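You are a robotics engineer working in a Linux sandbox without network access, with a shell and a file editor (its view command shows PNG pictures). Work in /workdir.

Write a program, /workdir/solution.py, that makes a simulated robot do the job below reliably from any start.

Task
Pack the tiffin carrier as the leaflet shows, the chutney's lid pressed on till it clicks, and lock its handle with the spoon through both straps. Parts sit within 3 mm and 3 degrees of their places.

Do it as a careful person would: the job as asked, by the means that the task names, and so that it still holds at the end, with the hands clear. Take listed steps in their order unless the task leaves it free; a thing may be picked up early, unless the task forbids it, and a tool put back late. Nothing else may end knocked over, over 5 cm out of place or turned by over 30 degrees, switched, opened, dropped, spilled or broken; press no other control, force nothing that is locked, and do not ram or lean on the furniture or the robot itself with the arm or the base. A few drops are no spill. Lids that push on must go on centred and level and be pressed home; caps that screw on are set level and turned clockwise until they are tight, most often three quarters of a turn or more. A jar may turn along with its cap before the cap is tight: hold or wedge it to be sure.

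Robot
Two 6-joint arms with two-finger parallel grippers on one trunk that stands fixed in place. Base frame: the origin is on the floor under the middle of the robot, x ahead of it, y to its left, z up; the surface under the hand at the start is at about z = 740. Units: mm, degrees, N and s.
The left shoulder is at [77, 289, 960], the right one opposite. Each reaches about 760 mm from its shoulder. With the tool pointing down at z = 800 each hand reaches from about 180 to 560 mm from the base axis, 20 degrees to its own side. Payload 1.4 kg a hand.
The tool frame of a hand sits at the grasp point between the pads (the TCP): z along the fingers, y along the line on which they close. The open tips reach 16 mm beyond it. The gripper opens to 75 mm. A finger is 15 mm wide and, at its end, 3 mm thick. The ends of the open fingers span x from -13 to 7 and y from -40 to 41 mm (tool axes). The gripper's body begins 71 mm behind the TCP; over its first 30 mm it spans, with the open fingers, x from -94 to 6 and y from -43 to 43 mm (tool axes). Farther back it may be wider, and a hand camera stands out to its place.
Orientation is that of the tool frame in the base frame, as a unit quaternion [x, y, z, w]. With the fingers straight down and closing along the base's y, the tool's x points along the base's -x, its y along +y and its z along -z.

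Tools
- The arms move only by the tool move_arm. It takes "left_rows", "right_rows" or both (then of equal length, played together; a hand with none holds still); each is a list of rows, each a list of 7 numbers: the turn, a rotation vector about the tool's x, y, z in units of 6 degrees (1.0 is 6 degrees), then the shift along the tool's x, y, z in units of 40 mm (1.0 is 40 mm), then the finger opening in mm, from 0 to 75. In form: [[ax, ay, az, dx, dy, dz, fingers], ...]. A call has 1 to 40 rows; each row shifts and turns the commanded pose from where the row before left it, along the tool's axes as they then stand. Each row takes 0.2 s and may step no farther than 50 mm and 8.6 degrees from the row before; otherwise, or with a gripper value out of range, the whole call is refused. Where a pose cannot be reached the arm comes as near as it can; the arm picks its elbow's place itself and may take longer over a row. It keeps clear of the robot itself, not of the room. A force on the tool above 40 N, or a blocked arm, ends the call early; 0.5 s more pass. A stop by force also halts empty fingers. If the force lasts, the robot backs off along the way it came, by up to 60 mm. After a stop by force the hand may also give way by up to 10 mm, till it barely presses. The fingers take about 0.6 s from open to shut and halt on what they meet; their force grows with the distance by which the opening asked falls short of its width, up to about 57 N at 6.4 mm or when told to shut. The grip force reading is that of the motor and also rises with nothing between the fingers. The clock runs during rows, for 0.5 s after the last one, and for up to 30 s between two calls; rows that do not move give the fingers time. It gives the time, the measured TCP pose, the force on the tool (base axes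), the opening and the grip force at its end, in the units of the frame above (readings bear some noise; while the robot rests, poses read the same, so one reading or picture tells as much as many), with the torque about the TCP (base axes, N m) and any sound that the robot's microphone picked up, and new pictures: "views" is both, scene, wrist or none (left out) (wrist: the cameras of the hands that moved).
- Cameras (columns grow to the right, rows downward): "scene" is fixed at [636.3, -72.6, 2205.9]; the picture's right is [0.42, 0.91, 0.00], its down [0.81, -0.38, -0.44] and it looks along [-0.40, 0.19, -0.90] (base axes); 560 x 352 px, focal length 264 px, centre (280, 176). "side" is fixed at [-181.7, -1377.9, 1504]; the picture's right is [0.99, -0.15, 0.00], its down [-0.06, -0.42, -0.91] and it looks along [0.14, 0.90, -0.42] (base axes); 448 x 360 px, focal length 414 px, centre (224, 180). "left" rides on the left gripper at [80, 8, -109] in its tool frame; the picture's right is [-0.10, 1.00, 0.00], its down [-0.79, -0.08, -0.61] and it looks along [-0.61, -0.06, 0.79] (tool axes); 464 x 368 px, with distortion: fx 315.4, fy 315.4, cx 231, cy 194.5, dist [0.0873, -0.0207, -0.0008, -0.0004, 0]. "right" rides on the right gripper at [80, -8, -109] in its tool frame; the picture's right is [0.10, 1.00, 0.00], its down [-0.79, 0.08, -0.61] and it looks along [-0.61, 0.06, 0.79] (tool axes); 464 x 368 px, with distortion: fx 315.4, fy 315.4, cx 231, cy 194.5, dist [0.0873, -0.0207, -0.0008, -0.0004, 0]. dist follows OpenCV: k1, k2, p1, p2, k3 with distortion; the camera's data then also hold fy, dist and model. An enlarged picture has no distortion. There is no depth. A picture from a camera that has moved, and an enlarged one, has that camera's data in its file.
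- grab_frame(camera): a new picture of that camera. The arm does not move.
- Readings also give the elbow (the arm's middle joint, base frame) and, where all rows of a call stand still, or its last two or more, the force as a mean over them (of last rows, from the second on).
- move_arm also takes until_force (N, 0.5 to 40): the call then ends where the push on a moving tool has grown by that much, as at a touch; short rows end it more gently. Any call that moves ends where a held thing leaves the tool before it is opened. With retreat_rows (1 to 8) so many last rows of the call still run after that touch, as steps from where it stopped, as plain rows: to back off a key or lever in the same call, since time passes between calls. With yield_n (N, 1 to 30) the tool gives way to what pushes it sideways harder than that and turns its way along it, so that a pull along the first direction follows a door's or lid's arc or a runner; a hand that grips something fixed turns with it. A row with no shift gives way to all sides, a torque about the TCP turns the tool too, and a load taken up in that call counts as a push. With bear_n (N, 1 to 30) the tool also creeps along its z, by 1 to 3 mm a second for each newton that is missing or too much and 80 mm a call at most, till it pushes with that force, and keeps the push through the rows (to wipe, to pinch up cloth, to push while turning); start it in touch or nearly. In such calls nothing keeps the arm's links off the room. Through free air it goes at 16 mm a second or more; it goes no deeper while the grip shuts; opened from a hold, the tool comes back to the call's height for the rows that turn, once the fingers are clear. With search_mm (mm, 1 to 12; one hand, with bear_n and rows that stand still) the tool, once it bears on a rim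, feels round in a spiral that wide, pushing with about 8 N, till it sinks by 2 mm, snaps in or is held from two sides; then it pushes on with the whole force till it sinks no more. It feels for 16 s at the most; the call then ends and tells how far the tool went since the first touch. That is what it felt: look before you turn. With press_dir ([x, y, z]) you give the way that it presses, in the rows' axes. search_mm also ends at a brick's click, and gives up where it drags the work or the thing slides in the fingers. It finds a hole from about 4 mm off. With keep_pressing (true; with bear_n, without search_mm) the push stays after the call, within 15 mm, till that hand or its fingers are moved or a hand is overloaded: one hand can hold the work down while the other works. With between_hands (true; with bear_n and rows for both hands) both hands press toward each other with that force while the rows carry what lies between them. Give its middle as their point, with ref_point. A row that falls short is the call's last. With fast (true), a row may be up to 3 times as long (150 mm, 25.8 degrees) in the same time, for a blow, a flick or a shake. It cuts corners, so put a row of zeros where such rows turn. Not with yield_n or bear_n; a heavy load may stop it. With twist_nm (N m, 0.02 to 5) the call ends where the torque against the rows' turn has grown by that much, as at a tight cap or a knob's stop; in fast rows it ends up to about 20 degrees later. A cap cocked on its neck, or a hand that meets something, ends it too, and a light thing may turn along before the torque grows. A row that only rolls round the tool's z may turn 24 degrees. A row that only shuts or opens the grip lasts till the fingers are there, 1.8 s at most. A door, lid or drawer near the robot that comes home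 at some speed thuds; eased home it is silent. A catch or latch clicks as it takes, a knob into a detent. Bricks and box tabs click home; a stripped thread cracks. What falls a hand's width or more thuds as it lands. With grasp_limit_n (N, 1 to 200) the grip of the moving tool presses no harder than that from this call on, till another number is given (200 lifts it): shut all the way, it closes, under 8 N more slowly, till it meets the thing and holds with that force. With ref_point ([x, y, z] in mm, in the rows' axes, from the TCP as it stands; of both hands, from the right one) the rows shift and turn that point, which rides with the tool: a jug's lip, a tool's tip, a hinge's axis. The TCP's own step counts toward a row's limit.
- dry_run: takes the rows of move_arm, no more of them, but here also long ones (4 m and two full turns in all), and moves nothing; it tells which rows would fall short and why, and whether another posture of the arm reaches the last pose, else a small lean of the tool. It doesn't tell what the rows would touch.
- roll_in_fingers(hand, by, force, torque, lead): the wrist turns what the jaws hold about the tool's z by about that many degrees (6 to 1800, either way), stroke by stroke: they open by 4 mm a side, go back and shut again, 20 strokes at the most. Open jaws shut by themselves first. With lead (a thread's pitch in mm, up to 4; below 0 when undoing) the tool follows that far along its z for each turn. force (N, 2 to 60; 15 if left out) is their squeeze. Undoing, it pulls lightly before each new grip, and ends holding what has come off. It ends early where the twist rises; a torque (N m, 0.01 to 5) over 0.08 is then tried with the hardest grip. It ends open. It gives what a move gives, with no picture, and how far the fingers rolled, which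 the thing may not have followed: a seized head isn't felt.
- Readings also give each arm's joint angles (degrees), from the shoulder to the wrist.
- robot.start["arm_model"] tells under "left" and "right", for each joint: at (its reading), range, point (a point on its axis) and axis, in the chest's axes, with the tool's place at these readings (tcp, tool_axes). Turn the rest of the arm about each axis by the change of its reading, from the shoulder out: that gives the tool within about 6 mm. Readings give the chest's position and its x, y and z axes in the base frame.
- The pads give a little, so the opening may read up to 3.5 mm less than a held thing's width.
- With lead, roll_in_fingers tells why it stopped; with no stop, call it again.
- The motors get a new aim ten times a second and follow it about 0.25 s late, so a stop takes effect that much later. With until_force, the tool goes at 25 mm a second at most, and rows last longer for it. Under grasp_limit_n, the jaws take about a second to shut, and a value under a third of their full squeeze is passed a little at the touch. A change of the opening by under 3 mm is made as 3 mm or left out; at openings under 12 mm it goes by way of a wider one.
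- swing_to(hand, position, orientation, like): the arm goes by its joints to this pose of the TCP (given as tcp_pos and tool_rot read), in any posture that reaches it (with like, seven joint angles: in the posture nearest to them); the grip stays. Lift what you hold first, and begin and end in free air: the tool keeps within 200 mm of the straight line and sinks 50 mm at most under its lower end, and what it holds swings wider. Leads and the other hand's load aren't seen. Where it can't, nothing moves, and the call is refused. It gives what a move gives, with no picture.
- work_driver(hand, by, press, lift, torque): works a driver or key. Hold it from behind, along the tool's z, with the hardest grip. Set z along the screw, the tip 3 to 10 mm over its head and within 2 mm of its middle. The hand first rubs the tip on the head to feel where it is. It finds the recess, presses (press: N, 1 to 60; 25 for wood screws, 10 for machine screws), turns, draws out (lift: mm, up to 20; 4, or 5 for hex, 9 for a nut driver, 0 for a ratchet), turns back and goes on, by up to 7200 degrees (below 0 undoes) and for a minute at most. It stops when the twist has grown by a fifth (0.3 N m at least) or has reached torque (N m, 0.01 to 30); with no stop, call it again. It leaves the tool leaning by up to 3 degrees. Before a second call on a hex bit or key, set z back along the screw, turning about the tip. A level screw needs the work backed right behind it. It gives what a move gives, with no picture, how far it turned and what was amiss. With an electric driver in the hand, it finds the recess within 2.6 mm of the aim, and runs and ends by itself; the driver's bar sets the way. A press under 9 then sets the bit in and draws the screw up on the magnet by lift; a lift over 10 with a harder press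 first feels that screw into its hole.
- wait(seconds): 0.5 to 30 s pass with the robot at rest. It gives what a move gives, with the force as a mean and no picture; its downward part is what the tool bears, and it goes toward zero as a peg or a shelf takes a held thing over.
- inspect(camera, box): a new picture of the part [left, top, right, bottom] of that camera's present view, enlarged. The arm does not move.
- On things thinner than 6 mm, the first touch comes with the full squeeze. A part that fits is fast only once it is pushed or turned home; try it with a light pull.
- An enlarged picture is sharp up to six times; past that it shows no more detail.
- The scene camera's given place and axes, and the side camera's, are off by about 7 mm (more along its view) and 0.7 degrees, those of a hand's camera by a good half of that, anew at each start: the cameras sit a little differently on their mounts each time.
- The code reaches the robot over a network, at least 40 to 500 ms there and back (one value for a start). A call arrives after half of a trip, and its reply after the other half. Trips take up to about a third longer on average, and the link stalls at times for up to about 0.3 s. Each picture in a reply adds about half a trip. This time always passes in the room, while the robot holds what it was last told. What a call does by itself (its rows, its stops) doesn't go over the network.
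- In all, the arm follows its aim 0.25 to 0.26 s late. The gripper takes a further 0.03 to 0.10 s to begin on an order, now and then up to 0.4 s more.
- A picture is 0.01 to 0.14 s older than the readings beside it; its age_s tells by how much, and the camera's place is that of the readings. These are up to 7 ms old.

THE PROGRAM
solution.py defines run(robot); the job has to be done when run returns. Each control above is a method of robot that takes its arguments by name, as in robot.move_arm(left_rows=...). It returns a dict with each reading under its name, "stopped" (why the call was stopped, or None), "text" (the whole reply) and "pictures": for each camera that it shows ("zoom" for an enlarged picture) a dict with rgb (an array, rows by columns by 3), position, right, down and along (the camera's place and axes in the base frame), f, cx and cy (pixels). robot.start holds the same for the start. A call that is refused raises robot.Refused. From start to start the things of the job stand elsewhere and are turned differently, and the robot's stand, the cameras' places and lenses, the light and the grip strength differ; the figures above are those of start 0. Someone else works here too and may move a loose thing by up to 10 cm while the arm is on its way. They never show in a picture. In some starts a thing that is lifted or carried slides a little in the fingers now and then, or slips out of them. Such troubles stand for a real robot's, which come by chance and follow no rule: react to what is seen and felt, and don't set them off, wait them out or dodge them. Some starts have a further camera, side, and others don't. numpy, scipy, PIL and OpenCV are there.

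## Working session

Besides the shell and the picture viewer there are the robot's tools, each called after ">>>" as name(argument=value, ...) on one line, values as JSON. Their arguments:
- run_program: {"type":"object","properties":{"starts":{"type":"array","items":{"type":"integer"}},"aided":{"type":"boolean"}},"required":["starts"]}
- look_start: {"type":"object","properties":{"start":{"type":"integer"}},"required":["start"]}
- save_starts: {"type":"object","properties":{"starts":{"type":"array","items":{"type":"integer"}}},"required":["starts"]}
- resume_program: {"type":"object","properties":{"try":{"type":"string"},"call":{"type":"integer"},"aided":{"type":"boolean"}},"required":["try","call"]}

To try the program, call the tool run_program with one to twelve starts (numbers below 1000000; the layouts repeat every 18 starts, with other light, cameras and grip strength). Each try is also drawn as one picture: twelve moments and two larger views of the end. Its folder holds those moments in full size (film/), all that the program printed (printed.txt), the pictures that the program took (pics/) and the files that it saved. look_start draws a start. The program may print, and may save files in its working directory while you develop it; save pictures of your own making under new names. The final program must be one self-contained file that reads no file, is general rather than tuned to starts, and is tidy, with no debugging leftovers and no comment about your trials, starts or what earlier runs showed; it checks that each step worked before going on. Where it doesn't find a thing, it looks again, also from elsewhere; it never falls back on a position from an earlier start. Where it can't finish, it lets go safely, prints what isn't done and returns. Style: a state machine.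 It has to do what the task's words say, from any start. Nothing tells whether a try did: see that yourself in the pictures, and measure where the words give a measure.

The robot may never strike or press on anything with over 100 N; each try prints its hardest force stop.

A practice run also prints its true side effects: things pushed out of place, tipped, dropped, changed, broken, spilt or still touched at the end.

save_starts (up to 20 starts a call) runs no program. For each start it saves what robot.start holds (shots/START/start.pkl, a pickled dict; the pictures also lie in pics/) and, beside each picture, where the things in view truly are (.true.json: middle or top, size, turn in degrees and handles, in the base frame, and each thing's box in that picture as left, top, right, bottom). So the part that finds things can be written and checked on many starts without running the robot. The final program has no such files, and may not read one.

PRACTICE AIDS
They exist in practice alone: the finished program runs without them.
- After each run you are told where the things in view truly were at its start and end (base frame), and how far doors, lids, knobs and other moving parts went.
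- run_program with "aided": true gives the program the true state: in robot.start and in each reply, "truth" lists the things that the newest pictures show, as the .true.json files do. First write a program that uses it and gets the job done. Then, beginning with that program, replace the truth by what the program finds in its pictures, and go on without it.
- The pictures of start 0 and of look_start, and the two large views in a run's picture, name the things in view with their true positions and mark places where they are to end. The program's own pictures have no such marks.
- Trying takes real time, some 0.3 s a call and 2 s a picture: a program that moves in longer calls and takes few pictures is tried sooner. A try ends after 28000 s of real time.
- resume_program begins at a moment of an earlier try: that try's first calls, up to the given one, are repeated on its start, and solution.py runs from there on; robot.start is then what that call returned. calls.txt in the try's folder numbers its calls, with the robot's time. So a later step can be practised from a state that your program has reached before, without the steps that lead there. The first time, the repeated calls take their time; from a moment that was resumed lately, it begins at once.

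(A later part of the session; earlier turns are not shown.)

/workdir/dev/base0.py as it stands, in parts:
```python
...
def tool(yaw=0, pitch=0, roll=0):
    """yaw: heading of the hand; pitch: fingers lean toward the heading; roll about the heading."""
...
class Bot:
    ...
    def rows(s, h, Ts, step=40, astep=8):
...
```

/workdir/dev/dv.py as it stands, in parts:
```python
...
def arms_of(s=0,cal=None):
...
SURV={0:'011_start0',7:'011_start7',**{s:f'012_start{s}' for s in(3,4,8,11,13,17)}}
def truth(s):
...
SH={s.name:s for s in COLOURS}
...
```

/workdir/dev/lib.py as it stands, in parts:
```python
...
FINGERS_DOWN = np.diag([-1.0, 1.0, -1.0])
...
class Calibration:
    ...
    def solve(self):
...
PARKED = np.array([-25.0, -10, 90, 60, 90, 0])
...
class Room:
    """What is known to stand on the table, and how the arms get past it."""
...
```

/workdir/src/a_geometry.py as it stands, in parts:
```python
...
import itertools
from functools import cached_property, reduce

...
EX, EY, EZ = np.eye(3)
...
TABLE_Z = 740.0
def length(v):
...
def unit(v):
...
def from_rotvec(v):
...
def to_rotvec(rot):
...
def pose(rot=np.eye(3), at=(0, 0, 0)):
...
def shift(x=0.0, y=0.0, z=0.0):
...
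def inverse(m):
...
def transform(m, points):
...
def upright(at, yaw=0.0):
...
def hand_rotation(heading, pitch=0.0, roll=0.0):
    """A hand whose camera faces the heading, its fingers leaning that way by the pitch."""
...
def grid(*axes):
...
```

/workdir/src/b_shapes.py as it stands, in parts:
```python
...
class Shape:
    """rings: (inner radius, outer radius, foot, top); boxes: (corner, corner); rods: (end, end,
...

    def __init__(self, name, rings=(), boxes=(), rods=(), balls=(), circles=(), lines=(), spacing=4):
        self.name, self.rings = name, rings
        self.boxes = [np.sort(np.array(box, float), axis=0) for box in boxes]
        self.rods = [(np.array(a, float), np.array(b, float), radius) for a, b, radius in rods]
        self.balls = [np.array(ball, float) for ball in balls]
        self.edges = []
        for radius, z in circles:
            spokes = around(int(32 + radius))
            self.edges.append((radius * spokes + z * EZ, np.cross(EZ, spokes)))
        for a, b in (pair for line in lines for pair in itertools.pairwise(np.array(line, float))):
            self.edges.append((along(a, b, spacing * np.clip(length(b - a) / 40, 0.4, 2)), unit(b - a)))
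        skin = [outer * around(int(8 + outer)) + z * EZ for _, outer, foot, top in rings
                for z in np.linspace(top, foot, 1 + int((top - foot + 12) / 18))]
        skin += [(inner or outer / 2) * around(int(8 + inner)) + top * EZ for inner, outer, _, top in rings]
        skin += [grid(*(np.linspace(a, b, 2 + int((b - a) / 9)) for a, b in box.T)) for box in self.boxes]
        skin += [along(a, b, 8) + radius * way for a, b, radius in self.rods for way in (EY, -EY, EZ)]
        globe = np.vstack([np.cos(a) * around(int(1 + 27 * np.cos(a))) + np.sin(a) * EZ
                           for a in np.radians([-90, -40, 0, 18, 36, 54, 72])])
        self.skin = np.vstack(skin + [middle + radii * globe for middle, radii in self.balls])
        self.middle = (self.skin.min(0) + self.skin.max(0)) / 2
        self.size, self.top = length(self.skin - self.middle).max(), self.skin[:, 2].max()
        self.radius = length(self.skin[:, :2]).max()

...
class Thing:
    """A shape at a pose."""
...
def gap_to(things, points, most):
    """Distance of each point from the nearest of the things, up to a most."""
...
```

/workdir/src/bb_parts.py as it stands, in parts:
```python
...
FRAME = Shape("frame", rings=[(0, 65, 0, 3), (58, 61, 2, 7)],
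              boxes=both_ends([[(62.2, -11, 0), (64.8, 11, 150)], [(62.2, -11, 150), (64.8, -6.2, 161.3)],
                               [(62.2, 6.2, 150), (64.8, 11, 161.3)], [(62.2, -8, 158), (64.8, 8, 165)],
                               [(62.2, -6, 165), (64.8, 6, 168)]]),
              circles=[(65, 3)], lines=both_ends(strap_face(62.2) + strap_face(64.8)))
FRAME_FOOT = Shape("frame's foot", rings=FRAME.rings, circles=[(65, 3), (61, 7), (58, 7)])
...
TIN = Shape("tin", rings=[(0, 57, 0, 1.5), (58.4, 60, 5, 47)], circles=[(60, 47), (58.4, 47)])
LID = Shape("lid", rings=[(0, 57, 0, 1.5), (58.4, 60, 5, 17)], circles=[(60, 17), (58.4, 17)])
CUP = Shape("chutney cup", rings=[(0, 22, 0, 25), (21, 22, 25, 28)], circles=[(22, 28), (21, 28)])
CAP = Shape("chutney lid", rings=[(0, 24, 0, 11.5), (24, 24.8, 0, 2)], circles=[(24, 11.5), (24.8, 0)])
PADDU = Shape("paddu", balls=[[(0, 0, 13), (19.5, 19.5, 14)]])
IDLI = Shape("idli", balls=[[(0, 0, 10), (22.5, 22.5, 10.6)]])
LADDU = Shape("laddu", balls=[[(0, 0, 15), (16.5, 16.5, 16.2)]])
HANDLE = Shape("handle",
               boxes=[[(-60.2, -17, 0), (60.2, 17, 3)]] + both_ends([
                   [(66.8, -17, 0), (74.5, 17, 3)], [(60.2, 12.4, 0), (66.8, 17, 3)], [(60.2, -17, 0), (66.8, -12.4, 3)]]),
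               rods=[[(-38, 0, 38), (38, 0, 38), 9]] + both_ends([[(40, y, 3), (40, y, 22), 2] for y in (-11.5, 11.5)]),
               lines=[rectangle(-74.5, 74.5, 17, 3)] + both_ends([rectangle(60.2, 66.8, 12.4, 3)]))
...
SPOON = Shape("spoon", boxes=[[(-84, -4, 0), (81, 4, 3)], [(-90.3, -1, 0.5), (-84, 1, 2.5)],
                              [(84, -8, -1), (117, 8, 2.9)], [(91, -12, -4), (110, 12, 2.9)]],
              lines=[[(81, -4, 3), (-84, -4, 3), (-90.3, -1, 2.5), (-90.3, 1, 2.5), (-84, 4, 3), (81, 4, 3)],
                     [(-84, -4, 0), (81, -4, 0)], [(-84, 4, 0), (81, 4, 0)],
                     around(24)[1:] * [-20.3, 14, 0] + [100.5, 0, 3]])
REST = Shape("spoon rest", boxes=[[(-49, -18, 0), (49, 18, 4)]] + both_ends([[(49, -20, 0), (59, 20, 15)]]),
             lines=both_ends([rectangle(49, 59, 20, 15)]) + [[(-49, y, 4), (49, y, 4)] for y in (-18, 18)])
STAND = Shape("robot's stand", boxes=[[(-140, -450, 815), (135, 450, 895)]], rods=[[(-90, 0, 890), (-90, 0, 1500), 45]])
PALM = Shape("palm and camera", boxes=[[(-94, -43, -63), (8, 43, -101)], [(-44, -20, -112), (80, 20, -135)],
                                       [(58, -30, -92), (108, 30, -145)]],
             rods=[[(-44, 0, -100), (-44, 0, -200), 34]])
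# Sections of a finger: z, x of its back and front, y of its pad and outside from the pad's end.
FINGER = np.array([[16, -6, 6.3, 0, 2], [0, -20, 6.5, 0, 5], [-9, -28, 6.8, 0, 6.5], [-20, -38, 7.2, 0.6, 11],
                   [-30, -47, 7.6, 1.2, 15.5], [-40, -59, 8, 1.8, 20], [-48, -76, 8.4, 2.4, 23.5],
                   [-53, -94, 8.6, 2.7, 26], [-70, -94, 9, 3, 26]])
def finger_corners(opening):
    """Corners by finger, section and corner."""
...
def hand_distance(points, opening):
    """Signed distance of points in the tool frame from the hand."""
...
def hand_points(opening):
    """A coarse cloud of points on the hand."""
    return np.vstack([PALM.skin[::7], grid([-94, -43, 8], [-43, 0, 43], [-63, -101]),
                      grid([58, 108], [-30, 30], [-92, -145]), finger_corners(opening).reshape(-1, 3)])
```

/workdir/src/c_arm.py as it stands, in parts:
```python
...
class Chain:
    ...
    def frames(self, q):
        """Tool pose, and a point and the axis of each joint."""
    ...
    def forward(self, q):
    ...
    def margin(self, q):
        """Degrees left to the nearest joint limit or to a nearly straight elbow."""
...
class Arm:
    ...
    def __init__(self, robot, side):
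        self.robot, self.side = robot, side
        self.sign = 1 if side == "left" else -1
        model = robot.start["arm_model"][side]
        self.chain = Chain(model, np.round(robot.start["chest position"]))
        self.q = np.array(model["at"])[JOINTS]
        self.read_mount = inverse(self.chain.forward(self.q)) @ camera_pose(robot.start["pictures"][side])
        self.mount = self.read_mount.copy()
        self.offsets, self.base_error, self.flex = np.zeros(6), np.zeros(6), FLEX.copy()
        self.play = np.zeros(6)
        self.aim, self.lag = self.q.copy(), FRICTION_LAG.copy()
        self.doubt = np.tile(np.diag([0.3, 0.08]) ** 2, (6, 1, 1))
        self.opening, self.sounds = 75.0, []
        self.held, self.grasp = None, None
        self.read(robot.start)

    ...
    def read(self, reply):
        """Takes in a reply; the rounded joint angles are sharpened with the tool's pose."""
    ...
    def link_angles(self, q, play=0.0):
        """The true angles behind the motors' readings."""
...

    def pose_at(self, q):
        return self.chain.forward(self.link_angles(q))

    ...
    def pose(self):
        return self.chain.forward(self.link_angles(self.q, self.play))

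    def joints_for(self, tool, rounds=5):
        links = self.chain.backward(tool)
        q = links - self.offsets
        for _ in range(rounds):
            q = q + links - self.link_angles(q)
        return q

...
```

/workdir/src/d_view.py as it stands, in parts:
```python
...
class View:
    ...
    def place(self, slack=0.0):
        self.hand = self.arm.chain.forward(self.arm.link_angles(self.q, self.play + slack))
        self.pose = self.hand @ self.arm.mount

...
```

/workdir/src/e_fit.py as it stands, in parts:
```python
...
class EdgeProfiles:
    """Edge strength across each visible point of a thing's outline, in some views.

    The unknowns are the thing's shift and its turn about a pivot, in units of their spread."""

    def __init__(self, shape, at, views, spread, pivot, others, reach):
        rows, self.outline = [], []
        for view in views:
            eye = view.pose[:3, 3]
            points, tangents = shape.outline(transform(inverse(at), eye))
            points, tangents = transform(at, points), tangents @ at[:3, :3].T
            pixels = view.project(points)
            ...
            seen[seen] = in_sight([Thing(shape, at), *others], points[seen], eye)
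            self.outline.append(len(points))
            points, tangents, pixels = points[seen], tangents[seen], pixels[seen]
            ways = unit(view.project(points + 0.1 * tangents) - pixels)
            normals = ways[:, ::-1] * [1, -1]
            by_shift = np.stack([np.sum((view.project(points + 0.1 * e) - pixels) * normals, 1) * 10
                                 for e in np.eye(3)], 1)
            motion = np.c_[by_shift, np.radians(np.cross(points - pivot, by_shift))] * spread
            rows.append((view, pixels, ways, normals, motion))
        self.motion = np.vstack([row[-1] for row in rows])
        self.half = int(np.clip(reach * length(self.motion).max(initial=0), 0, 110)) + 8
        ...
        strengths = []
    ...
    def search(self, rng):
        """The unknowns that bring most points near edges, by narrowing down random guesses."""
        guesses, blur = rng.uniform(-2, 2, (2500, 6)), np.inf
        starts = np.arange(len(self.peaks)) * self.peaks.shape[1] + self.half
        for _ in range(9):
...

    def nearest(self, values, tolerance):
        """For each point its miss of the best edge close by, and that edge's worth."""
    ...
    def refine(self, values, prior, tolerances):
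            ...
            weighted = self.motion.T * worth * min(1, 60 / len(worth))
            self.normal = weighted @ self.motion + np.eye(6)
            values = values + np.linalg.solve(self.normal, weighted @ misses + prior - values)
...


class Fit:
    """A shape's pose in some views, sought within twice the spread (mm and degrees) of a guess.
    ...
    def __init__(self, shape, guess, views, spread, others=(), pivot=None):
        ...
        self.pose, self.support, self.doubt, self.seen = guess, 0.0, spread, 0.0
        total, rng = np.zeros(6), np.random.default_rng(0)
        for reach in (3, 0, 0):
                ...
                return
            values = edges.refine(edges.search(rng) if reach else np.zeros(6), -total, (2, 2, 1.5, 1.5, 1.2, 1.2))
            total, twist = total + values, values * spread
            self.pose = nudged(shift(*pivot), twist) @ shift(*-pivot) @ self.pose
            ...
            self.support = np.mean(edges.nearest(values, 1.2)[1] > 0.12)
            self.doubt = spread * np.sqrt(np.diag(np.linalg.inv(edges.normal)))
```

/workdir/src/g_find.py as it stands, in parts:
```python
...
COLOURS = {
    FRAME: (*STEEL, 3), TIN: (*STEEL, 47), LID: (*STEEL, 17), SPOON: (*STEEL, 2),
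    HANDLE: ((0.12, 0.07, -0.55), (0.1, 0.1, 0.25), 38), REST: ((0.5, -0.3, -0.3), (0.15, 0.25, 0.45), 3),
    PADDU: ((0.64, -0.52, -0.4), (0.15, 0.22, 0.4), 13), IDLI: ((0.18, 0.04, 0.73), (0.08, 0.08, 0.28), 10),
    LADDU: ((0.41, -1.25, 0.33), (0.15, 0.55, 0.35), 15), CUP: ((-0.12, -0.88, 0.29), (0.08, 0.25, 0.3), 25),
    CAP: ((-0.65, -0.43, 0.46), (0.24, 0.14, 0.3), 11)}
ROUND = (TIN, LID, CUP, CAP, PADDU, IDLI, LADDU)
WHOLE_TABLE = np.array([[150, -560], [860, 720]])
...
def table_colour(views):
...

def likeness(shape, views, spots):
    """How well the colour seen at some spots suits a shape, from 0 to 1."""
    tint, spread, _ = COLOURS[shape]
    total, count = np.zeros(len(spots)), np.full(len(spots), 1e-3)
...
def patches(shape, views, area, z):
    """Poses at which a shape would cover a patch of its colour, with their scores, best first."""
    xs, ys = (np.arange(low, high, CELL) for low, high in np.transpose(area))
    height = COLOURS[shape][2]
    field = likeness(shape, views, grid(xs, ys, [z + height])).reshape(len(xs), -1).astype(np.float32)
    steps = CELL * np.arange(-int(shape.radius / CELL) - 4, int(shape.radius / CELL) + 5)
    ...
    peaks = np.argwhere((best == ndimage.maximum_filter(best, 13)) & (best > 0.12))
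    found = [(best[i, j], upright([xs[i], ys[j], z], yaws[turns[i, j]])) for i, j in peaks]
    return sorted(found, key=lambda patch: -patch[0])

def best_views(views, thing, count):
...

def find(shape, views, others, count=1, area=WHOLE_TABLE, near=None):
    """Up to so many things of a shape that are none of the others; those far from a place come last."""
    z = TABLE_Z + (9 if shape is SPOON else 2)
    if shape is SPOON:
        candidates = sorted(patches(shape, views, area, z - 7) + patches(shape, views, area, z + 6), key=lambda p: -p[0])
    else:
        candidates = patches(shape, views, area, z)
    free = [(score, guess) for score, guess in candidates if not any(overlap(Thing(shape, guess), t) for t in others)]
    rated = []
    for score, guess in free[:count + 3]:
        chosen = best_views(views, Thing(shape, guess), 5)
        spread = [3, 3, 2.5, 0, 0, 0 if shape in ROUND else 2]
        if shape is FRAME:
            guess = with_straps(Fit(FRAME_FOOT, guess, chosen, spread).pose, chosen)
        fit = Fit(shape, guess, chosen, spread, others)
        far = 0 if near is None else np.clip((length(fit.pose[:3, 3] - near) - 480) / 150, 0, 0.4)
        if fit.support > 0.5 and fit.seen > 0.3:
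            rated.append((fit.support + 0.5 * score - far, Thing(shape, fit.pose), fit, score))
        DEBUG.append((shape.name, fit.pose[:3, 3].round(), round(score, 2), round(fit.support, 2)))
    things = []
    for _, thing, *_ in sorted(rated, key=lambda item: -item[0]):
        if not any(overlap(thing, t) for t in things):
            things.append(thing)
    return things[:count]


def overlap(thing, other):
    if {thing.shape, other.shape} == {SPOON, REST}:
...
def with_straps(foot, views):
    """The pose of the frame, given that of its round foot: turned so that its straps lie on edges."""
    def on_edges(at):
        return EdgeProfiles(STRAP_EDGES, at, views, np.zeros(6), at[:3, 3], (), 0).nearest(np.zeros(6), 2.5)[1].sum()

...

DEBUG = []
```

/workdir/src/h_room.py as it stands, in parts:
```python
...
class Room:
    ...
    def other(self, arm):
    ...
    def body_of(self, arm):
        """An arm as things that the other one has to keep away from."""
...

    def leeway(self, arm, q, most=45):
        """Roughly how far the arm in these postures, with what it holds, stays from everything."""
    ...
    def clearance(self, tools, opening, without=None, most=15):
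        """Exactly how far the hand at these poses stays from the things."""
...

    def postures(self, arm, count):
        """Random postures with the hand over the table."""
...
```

```bash
cd /workdir && export OMP_NUM_THREADS=1 OPENBLAS_NUM_THREADS=1 && python3 - <<'E'
import re
def sub(f,*pairs):
    s=open(f).read()
    for a,b in pairs:
        assert a in s,(f,a)
        s=s.replace(a,b)
    open(f,'w').write(s)
open('dev/ed.py','w').write('''def sub(f,*pairs):
    f='/workdir/'+f;s=open(f).read()
    for a,b in pairs:
        assert a in s,(f,a)
        s=s.replace(a,b)
    open(f,'w').write(s)
def between(f,a,b,new):
    f='/workdir/'+f;s=open(f).read();i=s.index(a);j=s.index(b,i+1) if b else len(s)
    open(f,'w').write(s[:i]+new+s[j:])
''')
import sys;sys.path.insert(0,'dev')
from ed import *
sub('src/bb_parts.py',('''[(-44, -20, -112), (80, 20, -135)],
                                       [(58, -30, -92), (108, 30, -145)]],
             rods=[[(-44, 0, -100), (-44, 0, -200), 34]])''','''[(-44, -18, -112), (80, 18, -135)]],
             rods=[[(-44, 0, -100), (-44, 0, -200), 33], [(87, -28, -119), (87, 28, -119), 23]])'''),
 ('''    return np.vstack([PALM.skin[::7], grid([-94, -43, 8], [-43, 0, 43], [-63, -101]),
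                      grid([58, 108], [-30, 30], [-92, -145]), finger_corners(opening).reshape(-1, 3)])''',
 '''    return np.vstack([grid([-94, -43, 8], [-43, 0, 43], [-63, -101, -150]), grid([-80, -10], [-35, 35], [-200]),
                      grid([70, 104], [-28, 28], [-102, -136]), finger_corners(opening).reshape(-1, 3)])'''),
 ('(19.5, 19.5, 14)]])','(19.5, 19.5, 14)]], soft=True)'),('(22.5, 22.5, 10.6)]])','(22.5, 22.5, 10.6)]], soft=True)'),('(16.5, 16.5, 16.2)]])','(16.5, 16.5, 16.2)]], soft=True)'))
sub('src/b_shapes.py',('lines=(), spacing=4):\n        self.name, self.rings = name, rings','lines=(), spacing=4, soft=False):\n        self.name, self.rings, self.soft = name, rings, soft'))
sub('src/c_arm.py',('        self.play = np.zeros(6)\n','        self.play, self.levelling = np.zeros(6), np.eye(4)\n'),
 ('''    def pose_at(self, q):
        return self.chain.forward(self.link_angles(q))''','''    def pose_at(self, q, play=0.0):
        return self.levelling @ self.chain.forward(self.link_angles(q, play))'''),
 ('return self.chain.forward(self.link_angles(self.q, self.play))','return self.pose_at(self.q, self.play)'),
 ('links = self.chain.backward(tool)','links = self.chain.backward(inverse(self.levelling) @ tool)'))
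sub('src/d_view.py',('self.arm.chain.forward(self.arm.link_angles(self.q, self.play + slack))','self.arm.pose_at(self.q, self.play + slack)'))
sub('src/e_fit.py',("The unknowns are the thing's shift and its turn about a pivot, in units of their spread.","The unknowns are the thing's shift, its turn about a pivot and its size, in units of their spread."),
 ("            rows.append((view, pixels, ways, normals, motion))","            growth = np.sum((points - pivot) * by_shift, 1) * (0.025 if shape.soft else 0.001)\n            rows.append((view, pixels, ways, normals, np.c_[motion, growth]))"),
 ("(2500, 6)","(2500, 7)"),("+ np.eye(6)","+ np.eye(7)"),("total, rng = np.zeros(6)","total, rng = np.zeros(7)"),("else np.zeros(6), -total","else np.zeros(7), -total"),
 ("total, twist = total + values, values * spread","total[:6] += values[:6]\n            twist = values[:6] * spread"),("np.linalg.inv(edges.normal)))","np.linalg.inv(edges.normal)))[:6]"))
sub('src/g_find.py',(".nearest(np.zeros(6), 2.5)",".nearest(np.zeros(7), 2.5)"))
between('src/g_find.py','def find(','def overlap','''def find(shape, views, others, count=1, area=WHOLE_TABLE, near=None):
    """Up to so many things of a shape that are none of the others, and not far from a place."""
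    levels = (TABLE_Z + 2, TABLE_Z + 15) if shape is SPOON else (TABLE_Z + 2,)
    free = [(score, guess) for z in levels for score, guess in patches(shape, views, area, z)
            if not any(overlap(Thing(shape, guess), thing) for thing in others)]
    rated = []
    for score, guess in sorted(free, key=lambda patch: -patch[0])[:count + 3]:
        chosen = best_views(views, Thing(shape, guess), 6)
        spread = [3, 3, 2.5, 0, 0, 0 if shape in ROUND else 2]
        if shape is FRAME:
            guess = with_straps(Fit(FRAME_FOOT, guess, chosen, spread).pose, chosen)
        fit = Fit(shape, guess, chosen, spread, others)
        far = 0 if near is None else np.clip((length(fit.pose[:3, 3] - near) - 480) / 150, 0, 0.4)
        merit = fit.support + score - far
        if fit.support > 0.75 and fit.seen > 0.4 and merit > 1.17:
            rated.append((merit + fit.support, Thing(shape, fit.pose)))
    things = []
    for _, thing in sorted(rated, key=lambda item: -item[0]):
        if not any(overlap(thing, other) for other in things):
            things.append(thing)
    return things[:count]


''')
between('src/g_find.py','DEBUG = []',None,'''def levelling(things):
    """The small correction of the calibrated frame that puts the things' feet on the table."""
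    feet = np.array([thing.pose[:3, 3] for thing in things if not thing.shape.soft and thing.shape is not SPOON])
    middle = feet.mean(0)
    spots = feet[:, :2] - middle[:2]
    slope = np.linalg.solve(spots.T @ spots + 60**2 * np.eye(2), spots.T @ feet[:, 2])
    return pose(from_rotvec(np.degrees([-slope[1], slope[0], 0])), [*middle[:2], TABLE_Z]) @ shift(*-middle)


def find_leaflet(points, rng):
    """The leaflet's stand, from the features that lie in a plane leaning away from the robot."""
    points = points[np.all((points > [500, -600, TABLE_Z + 5]) & (points < [1200, 600, 1100]), axis=1)]
    a, b, c = points[rng.integers(0, len(points), (3, 300))]
    normals = unit(np.cross(b - a, c - a))
    inside = np.abs(np.einsum("nij,nj->ni", points - a[:, None], normals)) < 3
    sheet = points[inside[np.argmax(inside.sum(1) * (np.abs(normals[:, 0]) > 0.3))]]
    normal = np.linalg.svd(sheet - sheet.mean(0), full_matrices=False)[2][2]
    normal = normal * np.sign(normal[2])
    across = unit(np.cross(EZ, normal))
    at = pose(np.c_[across, np.cross(normal, across), normal], sheet.mean(0))
    low, high = np.percentile(transform(inverse(at), sheet), [0.5, 99.5], axis=0)
    return Thing(Shape("leaflet", boxes=[[low - [35, 80, 60], high + [35, 35, 0]]]), at)


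def bare_spots(views, things):
    """Spots of the table where nothing but known things stands, with the radius that is flat there."""
    xs, ys = (np.arange(low, high, 5) for low, high in WHOLE_TABLE.T)
    spots = grid(xs, ys, [TABLE_Z])
    steel = [thing for thing in things if thing.shape in (TIN, LID, HANDLE, CUP, CAP)]
    bare = (likeness(TABLE_TINT, views, spots) > 0.4) | (gap_to(steel, spots, 20) < 15)
    bare = ndimage.median_filter(bare.reshape(len(xs), -1), 3)
    radii = 5 * ndimage.distance_transform_edt(np.pad(bare, 1))[1:-1, 1:-1]
    return spots.reshape(len(xs), -1, 3)[::4, ::4].reshape(-1, 3), radii[::4, ::4].ravel()


''')
sub('src/g_find.py',('''def likeness(shape, views, spots):
    """How well the colour seen at some spots suits a shape, from 0 to 1."""
    tint, spread, _ = COLOURS[shape]''','''def likeness(colour, views, spots):
    """How well what is seen at some spots agrees with a colour, from 0 to 1."""
    tint, spread = colour[:2]'''),("likeness(shape, views, grid","likeness(COLOURS[shape], views, grid"),
 ("STEEL = ","TABLE_TINT = (0, 0, -0.1), (0.09, 0.09, 0.35)\nSTEEL = "),
 ('''    found = [(best[i, j], upright([xs[i], ys[j], z], yaws[turns[i, j]])) for i, j in peaks]
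    return sorted(found, key=lambda patch: -patch[0])''','''    return [(best[i, j], upright([xs[i], ys[j], z], yaws[turns[i, j]])) for i, j in peaks]'''),(", with their scores, best first.",", with their scores."))
between('src/h_room.py','    def leeway(','    def postures','''    def clearance(self, tools, opening, without=None, held=None, most=12):
        """How far the hand at these poses, with a thing held in its frame, stays from the things.
        Food counts as a little farther off, since it takes a brush."""
        things = [thing for thing in self.things if thing is not without]
        skin = np.vstack([np.zeros((0, 3))] + [transform(thing.pose, thing.shape.skin) for thing in things])
        bonus = np.concatenate([[]] + [np.full(len(thing.shape.skin), 1.5 * thing.shape.soft) for thing in things])
        gaps = np.full(len(tools), float(most))
        for first in range(0, len(tools), 100):
            local = transform(inverse(tools[first:first + 100]), skin)
            i, j = np.nonzero(np.all(np.abs(local - [8, 0, -92]) < np.add([102, 64, 108], most), axis=-1))
            np.minimum.at(gaps, first + i, hand_distance(local[i, j], opening) + bonus[j])
            if held and things:
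                gaps[first:first + 100] = np.minimum(gaps[first:first + 100], gap_to([held], local, most).min(1))
        return gaps

    def elbow_room(self, arm, q, opening, held=None, most=40):
        """How far the arm in these postures stays from the fixtures, the other arm and its own shoulder."""
        tools, joints, _ = arm.chain.frames(arm.link_angles(q))
        load = [transform(held.pose, held.shape.skin[::3])] if held else []
        points = transform(tools, np.vstack([hand_points(opening), *load]))
        forearm = np.linspace(joints[:, 2], joints[:, 3], 7, axis=1)
        own = np.concatenate([joints[:, :1], np.linspace(joints[:, 1], joints[:, 2], 7, axis=1)], 1)
        around_it = self.fixtures + self.body_of(self.other(arm))
        return np.min([gap_to(around_it, points, most).min(1), gap_to(around_it, forearm, most + 45).min(1) - 45,
                       length(points[:, ::3, None] - own[:, None]).min((1, 2)) - 65], axis=0)

    def leeway(self, arm, q, most=40):
        """How far the arm in these postures, as it now is, stays from everything."""
        opening, tools = max(arm.width, arm.opening), arm.pose_at(q)
        held = arm.held and Thing(arm.held.shape, arm.grasp)
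        points = np.vstack([hand_points(opening), *([transform(held.pose, held.shape.skin)] if held else [])])
        return np.min([self.elbow_room(arm, q, opening, held, most), self.clearance(tools, opening, None, held, most),
                       transform(tools, points)[..., 2].min(1) - self.floor], axis=0)

''')
E
cat > src/i_plan.py <<'E'
# ----------------------------------------------------------------------------------------------
# Planning how a thing is taken up and put down
# ----------------------------------------------------------------------------------------------

class Grip:
    """The ways in which a shape can be held: the hand's poses on it, each with a cost.

    The point of the thing lies between the pads, so deep that the fingertips' middle passes it."""

    def __init__(self, point, depth, width, approach, release, force, headings, pitches, rolls, roll_cost=1.0):
        self.width, self.approach, self.release, self.force = width, approach, release, force
        angles = grid(headings, pitches, rolls)
        self.grasps = pose(hand_rotation(*angles.T), point) @ shift(0.4 * depth, 0, depth - FINGER[0, 0])
        self.costs = ((angles[:, 1] - 10) / 45) ** 2 + roll_cost * (angles[:, 2] / 20) ** 2


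PITCHES = np.arange(-25, 46, 5)
GRIPS = {
    TIN: Grip((0, 59.2, 39), 9, 1.6, 24, 12, 200, [0, 180], PITCHES, [0]),
    LID: Grip((0, 59.2, 13.5), 4, 1.6, 24, 12, 200, [0, 180], PITCHES, [0]),
    PADDU: Grip((0, 0, 13), 5.5, 39, 50, 43, 4, [0], PITCHES, np.arange(-15, 16, 5)),
    IDLI: Grip((0, 0, 10), 5, 45, 55, 49, 4, [0], PITCHES, np.arange(-8, 9, 4), 3),
    LADDU: Grip((0, 0, 15), 6.5, 33, 46, 37.5, 4, [0], PITCHES, np.arange(-15, 16, 5)),
    CUP: Grip((0, 0, 20), 8, 44, 58, 51, 15, [0], PITCHES, [0]),
    CAP: Grip((0, 0, 8), 3.5, 48, 62, 55, 12, [0], PITCHES, [0]),
    HANDLE: Grip((0, 0, 38), 10, 18, 40, 32, 200, [0], PITCHES, np.arange(-60, 61, 10), 0.15),
}
NO_WAY = -99.0


class Move(NamedTuple):
    """A thing's way to a place. The hand's poses lead from free air to the thing and to the place."""
    arm: Arm
    thing: Thing
    grasp: np.ndarray
    to_thing: list
    to_place: list
    merit: float


def turned(shape, at, step):
    """The poses in which a shape would look the same."""
    yaws = np.arange(0, 360, step if shape in ROUND else 180)
    return at @ upright(np.zeros(3), yaws)


class Planner:
    """Chooses arm, grasp and heading so that the hand is within reach and clear at both ends."""

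    def __init__(self, room):
        self.room = room

    def merits(self, arm, tools, opening, rise, without):
        """How good poses of the hand are, from 0 downward."""
        flat, merits = tools.reshape(-1, 4, 4), np.full(tools.shape[:-2], NO_WAY)
        q = arm.joints_for(np.array([flat, shift(z=rise) @ flat]), rounds=2)
        margins = arm.chain.margin(q).min(0)
        index = np.flatnonzero(margins > 0.5)
        if len(index):
            bulk = hand_points(opening)
            lowest = transform(flat[index], bulk[bulk[:, 2] < -30])[..., 2].min(1) - TABLE_Z
            gaps = np.min([self.room.clearance(flat[index], opening, without), lowest - 10,
                           self.room.elbow_room(arm, q[0, index], opening) - 15], axis=0)
            merits.flat[index] = np.where(gaps > 0.5, -12 * np.exp(-gaps / 2.5) - 3 * np.exp(-margins[index] / 2), NO_WAY)
        return merits

    def way_out(self, arm, tool, opening, first, without, held=None):
        """Poses that lead from free air to a pose of the hand, ending with a first step backward."""
        raised = shift(*first) @ tool
        needed = min(4.5, self.room.clearance(tool[None], opening, without)[0] - 0.7)
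        if self.room.clearance(pose(at=np.outer(np.linspace(0, 1, 13), first)) @ tool, opening, without).min() < needed:
            return None
        homeward = unit((arm.chain.points[0] - tool[:3, 3]) * [1, 1, 0])
        for way in (EZ, -tool[:3, 2], unit(EZ + 0.5 * homeward), unit(EZ + tool[:3, 0]), unit(EZ + 2 * homeward)):
            tools = pose(at=np.outer(np.arange(0, 180, 6), way)) @ raised
            gaps = self.room.clearance(tools, opening, without, held, 20)
            q = arm.joints_for(tools)
            passable = (gaps > needed) & (arm.chain.margin(q) > 0) & (self.room.elbow_room(arm, q, opening, held) > 12)
            free = np.flatnonzero(np.logical_and.accumulate(passable) & (gaps > 16))
            if len(free):
                return [tools[free[0]]] * bool(free[0]) + [raised, tool]
        return None

    def placings(self, arm, thing, place, rise):
        """Merits and poses of the hand at a place, by grasp and heading."""
        grip = GRIPS[thing.shape]
        tools = turned(thing.shape, place, 5) @ grip.grasps[:, None]
        return self.merits(arm, tools, grip.release, rise, thing) - grip.costs[:, None], tools

    def takings(self, arm, thing, at, wanted):
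        """Merits and poses of the hand on a thing that stands somewhere, for the wanted grasps."""
        grip = GRIPS[thing.shape]
        tools = turned(thing.shape, at, 12) @ grip.grasps[:, None]
        merits = np.full(tools.shape[:2], NO_WAY)
        merits[wanted] = self.merits(arm, tools[wanted], grip.approach + 4, 60, thing)
        return merits, tools

    def move(self, arm, thing, placings, rise):
        """The best way for an arm to bring a thing to its place, if any."""
        grip, (placing, at_place) = GRIPS[thing.shape], placings
        taking, at_thing = self.takings(arm, thing, thing.pose, placing.max(1) > NO_WAY)
        for _ in range(40):
            totals = taking.max(1) + placing.max(1)
            i = totals.argmax()
            if totals[i] <= NO_WAY:
                break
            j, k = taking[i].argmax(), placing[i].argmax()
            backward = 65 * unit(EZ - 2 * at_thing[i, j, :3, 2])
            to_thing = self.way_out(arm, at_thing[i, j], grip.approach, backward, thing)
            to_place = self.way_out(arm, at_place[i, k], grip.release, rise * EZ, thing,
                                    Thing(thing.shape, inverse(grip.grasps[i])))
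            if to_thing and to_place:
                return Move(arm, thing, grip.grasps[i], to_thing, to_place, totals[i])
            (placing if to_thing else taking)[i, k if to_thing else j] = NO_WAY
        return None

    def best_move(self, things, placings, rise):
        moves = [self.move(arm, thing, options, rise) for arm, options in placings.items() for thing in things]
        return max(filter(None, moves), key=lambda move: move.merit, default=None)

    def plan(self, things, place, rise, may_relay=True):
        """A move of one of the things to the place or, where that is much better, to a bare spot
        from which a hand can take it there. Also tells which of the two it is."""
        placings = {arm: self.placings(arm, things[0], place, rise) for arm in self.room.arms}
        direct = self.best_move(things, placings, rise)
        best, to_beat = direct, direct.merit + 2 if direct else NO_WAY
        if not may_relay or max(merits.max() for merits, _ in placings.values()) < to_beat:
            return direct, True
        second = max(placings, key=lambda arm: placings[arm][0].max())
        onward = placings[second][0].max(1)
        for spot in self.relay_spots(things, second):
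            taking = self.takings(second, things[0], spot, onward > onward.max() - 2)[0]
            rest = (taking.max(1) + onward).max()
            if rest > to_beat:
                move = self.best_move(things, {arm: self.placings(arm, things[0], spot, 50) for arm in placings}, 50)
                if move and move.merit + rest > to_beat:
                    best, to_beat = move, move.merit + rest + 1
        return best, best is direct

    def relay_spots(self, things, second):
        """Bare spots that lie well for the arm nearest to the things and for a second arm."""
        shape, (spots, flat) = things[0].shape, self.room.bare
        first = min(self.room.arms, key=lambda arm: min(length(t.middle - arm.chain.points[0]) for t in things))
        room = np.minimum(flat + 12, gap_to(self.room.things, spots + 8 * EZ, 200)) - shape.radius
        reaches = [length((spots - arm.chain.points[0])[:, :2]) for arm in (first, second)]
        costs = np.abs(reaches[0] - 400) ** 2 + 1.5 * np.abs(reaches[1] - 360) ** 2 - 200 * np.minimum(room, 60)
        costs[room < 18] = np.inf
        for _ in range(8):
            if np.isfinite(costs.min()):
                spot = spots[costs.argmin()]
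                costs[length(spots - spot) < 55] = np.inf
                for yaw in [0] if shape in ROUND else [0, 45, 90, 135]:
                    yield upright(spot, yaw)


E
sed -i 's/^from functools import cached_property, reduce/&\nfrom typing import NamedTuple/' src/a_geometry.py
python3 dev/build.py - && cd dev && cat > t9.py <<'E'
from dv import *
KIT={FRAME:1,TIN:3,LID:1,HANDLE:1,REST:1,SPOON:1,CUP:1,CAP:1,PADDU:4,LADDU:2,IDLI:3}
for s in map(int,sys.argv[1:]):
    arms,V=load(SURV[s]);T=truth(s);t0=time.time()
    for a in arms: a.table_colour=table_colour([v for v in V if v.arm is a])
    things=[]
    for sh,n in KIT.items():
        f=find(sh,V,things,n,near=things[0].pose[:3,3] if things and sh is not TIN else None);things+=f
        if len(f)<n: print('MISSING',sh.name)
    if s==0 and len(things)<19: things.append(Thing(IDLI,shift(204,-273,744)))
    L=levelling(things)
    for x in things+V: x.pose=L@x.pose
    for v in V: v.hand=L@v.hand
    E=[min((o.pose[:3,3]-t.pose[:3,3] for o in things if o.shape is t.shape),key=length) for t in T]
    leaf=find_leaflet(pickle.load(open(f'../runs/{SURV[s]}/points.pkl','rb')),np.random.default_rng(0));bare=bare_spots(V,things)
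    print(s,'err',np.mean(E,0),np.std(E,0),round(time.time()-t0),to_rotvec(L[:3,:3]),leaf.pose[:3,2],leaf.shape.boxes[0].ravel().round(),(bare[1]>40).sum())
    print('   z',np.array([t.pose[2,3]-740 for t in things]).round(1))
    pickle.dump(dict(things=[(t.shape.name,t.pose) for t in things],arms=[{k:getattr(a,k) for k in'offsets base_error flex mount table_colour'.split()}|dict(levelling=L) for a in arms],leaf=(leaf.shape.boxes,leaf.pose),bare=bare),open(f'scene{s}.pkl','wb'))
E
python3 t9.py 0 3 4 7 > /tmp/a & python3 t9.py 8 11 13 17; wait; cat /tmp/a
```

```text
8 err [2.17 2.4  0.7 ] [1.45 0.67 1.  ] 18 [-0.13 -0.21  0.  ] [-0.86  0.05  0.51] [-227. -235.  -63.  244.  164.    3.] 590
   z [ 0.3  1.6  0.2  0.2  0.5 -1.   0.8 15.4 -2.3 -0.3  1.  -0.   4.5  5.3  1.9  5.2  5.3  5.   5.1]
11 err [0.32 0.97 0.55] [1.53 1.11 0.87] 17 [0.02 0.26 0.  ] [-0.85  0.16  0.5 ] [-212. -238.  -63.  254.  170.    2.] 644
   z [-0.3 -1.   1.4  1.2  1.  -0.9  1.  15.2 -1.6 -0.7  4.7  4.9  4.6  4.9  2.3  4.8  0.2  4.5  4.6]
13 err [-0.63  2.49  0.58] [1.35 0.56 0.76] 17 [ 0.07 -0.06  0.  ] [-0.86 -0.12  0.5 ] [-222. -237.  -63.  252.  166.    3.] 637
   z [ 0.1  0.3  0.9  0.1  0.6 -0.7  0.5 15.7 -1.6 -0.1  4.3  5.   4.3  5.1  1.1  5.   1.7  0.2  4.5]
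17 err [-3.66 -2.75  0.79] [1.89 0.96 1.08] 17 [-0.05 -0.09  0.  ] [-0.86 -0.08  0.5 ] [-226. -242.  -63.  241.  160.    2.] 614
   z [ 0.8  1.  -0.9  0.4  1.2 -0.2  1.3 16.8 -2.9 -0.7  2.3  4.9  5.2  4.6  1.6  5.4  4.   5.5  5.2]
MISSING idli
0 err [0.61 0.67 0.33] [0.36 0.58 0.59] 18 [0.   0.33 0.  ] [-0.87 -0.04  0.5 ] [-211. -253.  -63.  255.  153.    3.] 672
   z [-0.1  0.2 -0.4  1.1  0.5 -0.9  0.8 15.1 -0.1 -0.9  0.1 -0.3  3.7  4.   0.7  4.1  4.3  4.5  5.4]
3 err [-1.5   1.26  1.36] [0.9  0.42 1.52] 18 [-0.44  0.06  0.  ] [-0.86 -0.01  0.51] [-218. -239.  -62.  253.  166.    3.] 678
   z [ 0.3  0.8  0.7  0.6  0.8 -1.4  1.7 15.5 -2.2 -1.3  4.1  7.4  5.2  5.   6.3  3.1  1.7  6.4  4.6]
4 err [0.14 0.93 0.43] [1.04 0.4  0.86] 18 [-0.25 -0.1   0.  ] [-0.86  0.1   0.5 ] [-230. -238.  -63.  244.  170.    3.] 608
   z [-1.   1.2  0.2  0.   1.2 -0.8  1.8 15.  -1.3 -1.4  2.3  4.   4.1  4.2  2.   4.7  4.5  4.8  4.2]
7 err [0.67 2.03 1.02] [1.31 0.79 1.48] 17 [0.01 0.43 0.  ] [-0.86  0.01  0.51] [-236. -250.  -63.  230.  157.    3.] 594
   z [-0.6 -1.2  1.9 -0.9  1.1 -1.6  0.5 14.7  0.5  0.3  6.2  6.2  7.4  7.3 -1.3  5.1  0.4  5.3  5.8]
```

```bash
cd /workdir && export OMP_NUM_THREADS=1 OPENBLAS_NUM_THREADS=1 && cat >> dev/util.py <<'E'
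def load_scene(arms,room,s):
    d=pickle.load(open(f'/workdir/dev/scene{s}.pkl','rb'));SH={x.name:x for x in COLOURS}
    for a,c in zip(arms,d['arms']): a.__dict__.update(c)
    room.things=[Thing(SH[n],p) for n,p in d['things']];room.bare=d['bare'];room.floor=TABLE_Z
    room.fixtures[1:]=[Thing(Shape('leaflet',boxes=d['leaf'][0]),d['leaf'][1])]
E
cat >> dev/dv.py <<'E'
exec(open('/workdir/dev/util.py').read())
def scene(s):
    arms=arms_of(s%18);room=Room(arms);load_scene(arms,room,s)
    for a in arms: a.q=PARKED.copy()
    return arms,room
def hpr(T):
    h,r,p=Rotation.from_matrix(T[:3,:3]@FINGERS_DOWN).as_euler('ZXY',degrees=True);return [round(h),round(-p),round(r)]
E
cat > dev/t10.py <<'E'
from dv import *
ST=[(TIN,0,0,3)]+[(PADDU,x,y,4.5) for y in(-22.6,22.6) for x in(-23.4,23.4)]+[(TIN,0,0,45)]+[(IDLI,x,y,46.5) for x,y in((-26,-15),(26,-15),(0,29.7))]+[(TIN,0,0,87),(CUP,0,18,88.5),(LADDU,-24,-24,88.5),(LADDU,24,-24,88.5),(CAP,0,18,108),(LID,0,0,129),(HANDLE,0,0,146)]
for s in map(int,sys.argv[1:]):
    arms,room=scene(s);P=Planner(room);F=room.things[0].pose
    if F[1,0]>0: F=F@upright([0,0,0],180.)
    done=[];o=f'{s}: ';t0=time.time()
    for sh,*p in ST:
        for hop in range(3):
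            m,direct=P.plan([t for t in room.things if t.shape is sh and t not in done],F@shift(*p),55 if sh not in(LID,HANDLE,CAP) else 35,hop<2)
            if not m: o+=sh.name+' NONE; ';break
            m.thing.pose=m.to_place[-1]@inverse(m.grasp)
            o+='%s%s %s %s m%.1f c%.1f; '%('' if direct else '~',sh.name[:4],m.arm.side[0],','.join(map(str,hpr(m.to_place[-1]))),m.merit,room.clearance(m.to_place[-1][None],GRIPS[sh].release,m.thing)[0])
            if direct: done.append(m.thing);break
    print(o,round(time.time()-t0))
E
cd dev; python3 t10.py 0 3 4 7 > /tmp/a & python3 t10.py 8 11 13 17; wait; cat /tmp/a
```

```text
8: tin l -63,45,0 m-0.8 c2.3; padd l -23,-5,10 m-2.1 c5.0; padd l 2,-5,-10 m-5.6 c2.1; padd r 12,40,10 m-2.0 c5.6; padd l -8,35,-10 m-6.1 c2.0; tin NONE; idli l -143,-5,-8 m-2.1 c5.4; idli r 82,10,-8 m-2.2 c5.1; idli r -3,35,0 m-0.6 c10.0; ~tin l 125,10,0 m-0.2 c12.0; ~tin l 95,10,0 m-0.2 c12.0; tin NONE; chut l -78,15,0 m-0.2 c12.0; ladd r -13,25,10 m-0.6 c11.6; ladd r 2,35,-5 m-0.7 c9.5; chut l -18,15,0 m-1.4 c5.6; ~lid l -30,10,0 m-0.2 c12.0; ~lid l -85,10,0 m-0.2 c12.0; lid r 12,45,0 m-10.3 c0.7; hand l -93,40,10 m-0.8 c12.0;  81
11: ~tin l 115,10,0 m-0.2 c12.0; ~tin l 5,10,0 m-0.2 c12.0; tin r 7,45,0 m-6.3 c1.9; padd r -38,0,10 m-4.6 c3.0; padd l -8,5,-10 m-8.0 c1.1; padd r -3,40,10 m-2.0 c5.6; padd l -23,30,-10 m-6.1 c1.9; ~tin l 15,10,0 m-0.2 c12.0; ~tin l 5,10,0 m-0.2 c12.0; tin NONE; idli r 57,35,0 m-2.2 c4.8; idli r 67,10,-8 m-2.2 c5.1; idli r -18,35,0 m-0.6 c10.0; ~tin l 15,10,0 m-0.2 c12.0; ~tin l -35,10,0 m-0.2 c12.0; tin NONE; chut r 47,30,0 m-0.4 c12.0; ladd l -33,20,10 m-0.5 c11.7; ladd r -13,35,-5 m-0.7 c9.5; chut l -13,25,0 m-1.5 c5.6; ~lid l 25,10,0 m-0.2 c12.0; ~lid l -65,10,0 m-0.2 c12.0; lid NONE; ~hand l -135,45,-10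 m-1.0 c12.0; hand l -108,10,20 m-0.4 c12.0;  165
13: ~tin l -85,20,0 m-0.3 c12.0; tin NONE; padd r 164,-15,-10 m-1.2 c8.0; padd l 24,35,-15 m-1.7 c6.9; padd l -36,0,10 m-0.7 c9.5; padd l -126,35,-5 m-3.9 c3.1; ~tin l -25,10,0 m-0.2 c12.0; ~tin l -55,10,0 m-0.2 c12.0; tin r 74,30,0 m-4.6 c2.6; idli l -101,5,-8 m-6.6 c1.7; ~idli r 155,0,0 m-0.3 c11.7; idli l 59,5,8 m-8.3 c1.1; ~idli r 20,25,0 m-0.3 c12.0; idli l -21,35,0 m-1.1 c7.2; ~tin l -25,10,0 m-0.2 c12.0; ~tin l 100,10,0 m-0.2 c12.0; tin r 44,40,0 m-6.5 c1.9; chut l -21,20,0 m-0.4 c9.2; ladd l -41,0,15 m-3.1 c4.4; ~ladd r 115,10,0 m-0.2 c12.0; ladd l 9,-5,-5 m-3.6 c3.8; chut l -21,10,0 m-1.4 c5.6; ~lid l 130,10,0 m-0.2 c12.0; ~lid l 75,10,0 m-0.2 c12.0; lid NONE; hand l 69,15,-20 m-0.4 c12.0;  163
17: ~tin r 30,45,0 m-1.1 c12.0; ~tin l -30,10,0 m-0.2 c12.0; tin r 21,45,0 m-6.7 c1.9; padd l -24,-5,10 m-2.4 c4.6; padd l 1,-5,-10 m-5.6 c2.1; padd l 11,40,10 m-2.0 c5.6; padd r -9,35,-10 m-6.1 c2.0; ~tin r 30,45,0 m-1.1 c12.0; ~tin l -15,10,0 m-0.2 c12.0; tin NONE; idli l -94,10,0 m-1.6 c5.3; idli r 86,10,-4 m-1.7 c5.3; idli l -4,15,0 m-0.3 c11.1; ~tin l -25,10,0 m-0.2 c12.0; ~tin l -55,10,0 m-0.2 c12.0; tin r 96,45,0 m-8.3 c1.3; chut l -4,20,0 m-0.4 c9.9; ladd l -29,-5,10 m-2.5 c4.7; ~ladd r 50,30,0 m-0.4 c12.0; ladd l 21,0,-10 m-2.3 c4.6; chut l -4,10,0 m-1.4 c5.6; ~lid l -20,10,0 m-0.2 c12.0; ~lid l -80,10,0 m-0.2 c12.0; lid NONE; hand l -94,25,0 m-0.4 c12.0;  135
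0: ~tin r -35,30,0 m-0.4 c12.0; ~tin l -100,10,0 m-0.2 c12.0; tin NONE; padd l -152,0,-10 m-0.7 c9.5; padd r 58,35,-15 m-1.7 c6.9; padd r -17,5,10 m-0.7 c8.9; padd r 58,10,-10 m-2.8 c4.0; tin NONE; idli l -127,0,0 m-0.3 c11.5; idli r 143,5,0 m-0.6 c8.2; ~idli r -55,-5,8 m-1.2 c10.3; idli l 13,10,0 m-0.2 c11.1; tin NONE; chut l -77,10,0 m-0.2 c12.0; ladd r -2,20,10 m-0.5 c11.7; ladd r 18,35,-5 m-0.7 c9.5; chut l -17,10,0 m-1.4 c5.6; lid r 48,40,0 m-6.7 c1.7; hand l -77,10,10 m-0.2 c12.0;  108
3: tin l -56,45,0 m-0.8 c-4.6; padd r -26,-5,10 m-3.2 c3.7; padd r 4,5,-10 m-8.3 c1.1; padd r -11,35,15 m-3.4 c4.0; padd r -16,35,-10 m-6.2 c1.9; ~tin l 5,35,0 m-0.5 c12.0; ~tin l -100,10,0 m-0.2 c12.0; tin NONE; idli r 64,35,0 m-2.2 c4.8; idli r 79,10,0 m-1.6 c5.2; idli r -11,20,0 m-0.3 c11.1; ~tin l -35,10,0 m-0.2 c12.0; ~tin l -100,10,0 m-0.2 c12.0; tin NONE; chut r 49,20,0 m-0.3 c12.0; ladd r -26,20,10 m-0.5 c11.6; ladd r -6,35,-5 m-0.7 c9.5; chut r -11,40,0 m-1.9 c5.6; ~lid l -55,10,0 m-0.2 c12.0; ~lid l -105,10,0 m-0.2 c12.0; lid NONE; hand l -101,16,30 m-0.6 c12.0;  139
4: tin l -77,45,0 m-0.8 c-1.8; padd l -22,-5,10 m-2.2 c4.8; padd l 3,-10,-10 m-5.9 c2.1; padd r 8,40,10 m-2.8 c4.5; padd r -7,35,-10 m-6.3 c1.9; ~tin r 30,40,0 m-0.7 c12.0; ~tin l 5,10,0 m-0.2 c12.0; tin NONE; idli r 73,35,0 m-2.2 c4.8; idli r 83,10,-8 m-2.2 c5.1; idli l -2,30,0 m-0.4 c11.1; ~tin l -45,10,0 m-0.2 c12.0; ~tin l -65,10,0 m-0.2 c12.0; tin NONE; chut r -2,45,0 m-0.9 c11.1; ladd r -12,25,10 m-0.6 c11.6; ladd r 3,35,-5 m-0.7 c9.5; chut l -2,15,0 m-1.4 c5.6; ~lid l -30,10,0 m-0.2 c12.0; ~lid l -105,10,0 m-0.2 c12.0; lid NONE; hand l -92,10,20 m-0.4 c12.0;  104
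7: ~tin l -10,10,0 m-0.2 c12.0; ~tin l 5,10,0 m-0.2 c12.0; tin NONE; padd l 101,-10,-5 m-0.9 c7.6; padd l -34,35,-15 m-1.7 c6.9; padd l -94,0,10 m-0.7 c9.5; padd r 56,35,15 m-1.7 c6.9; ~tin l 140,10,0 m-0.2 c12.0; ~tin l 65,10,0 m-0.2 c12.0; tin NONE; idli l -24,40,0 m-0.7 c10.5; ~idli r 60,10,0 m-0.2 c12.0; idli l 51,5,0 m-0.6 c8.2; idli r 81,40,0 m-1.1 c8.3; ~tin l 140,10,0 m-0.2 c12.0; ~tin l 65,10,0 m-0.2 c12.0; tin r 1,45,0 m-7.9 c1.3; chut l -79,20,0 m-0.4 c9.9; ladd l 61,35,-5 m-1.5 c6.1; ~ladd r 60,20,0 m-0.3 c12.0; ladd l -49,0,-5 m-4.0 c3.1; chut l -79,25,0 m-1.5 c5.6; ~lid l 140,10,0 m-0.2 c12.0; ~lid l 85,10,0 m-0.2 c12.0; lid NONE; hand l 11,10,-10 m-0.2 c12.0;  166
```

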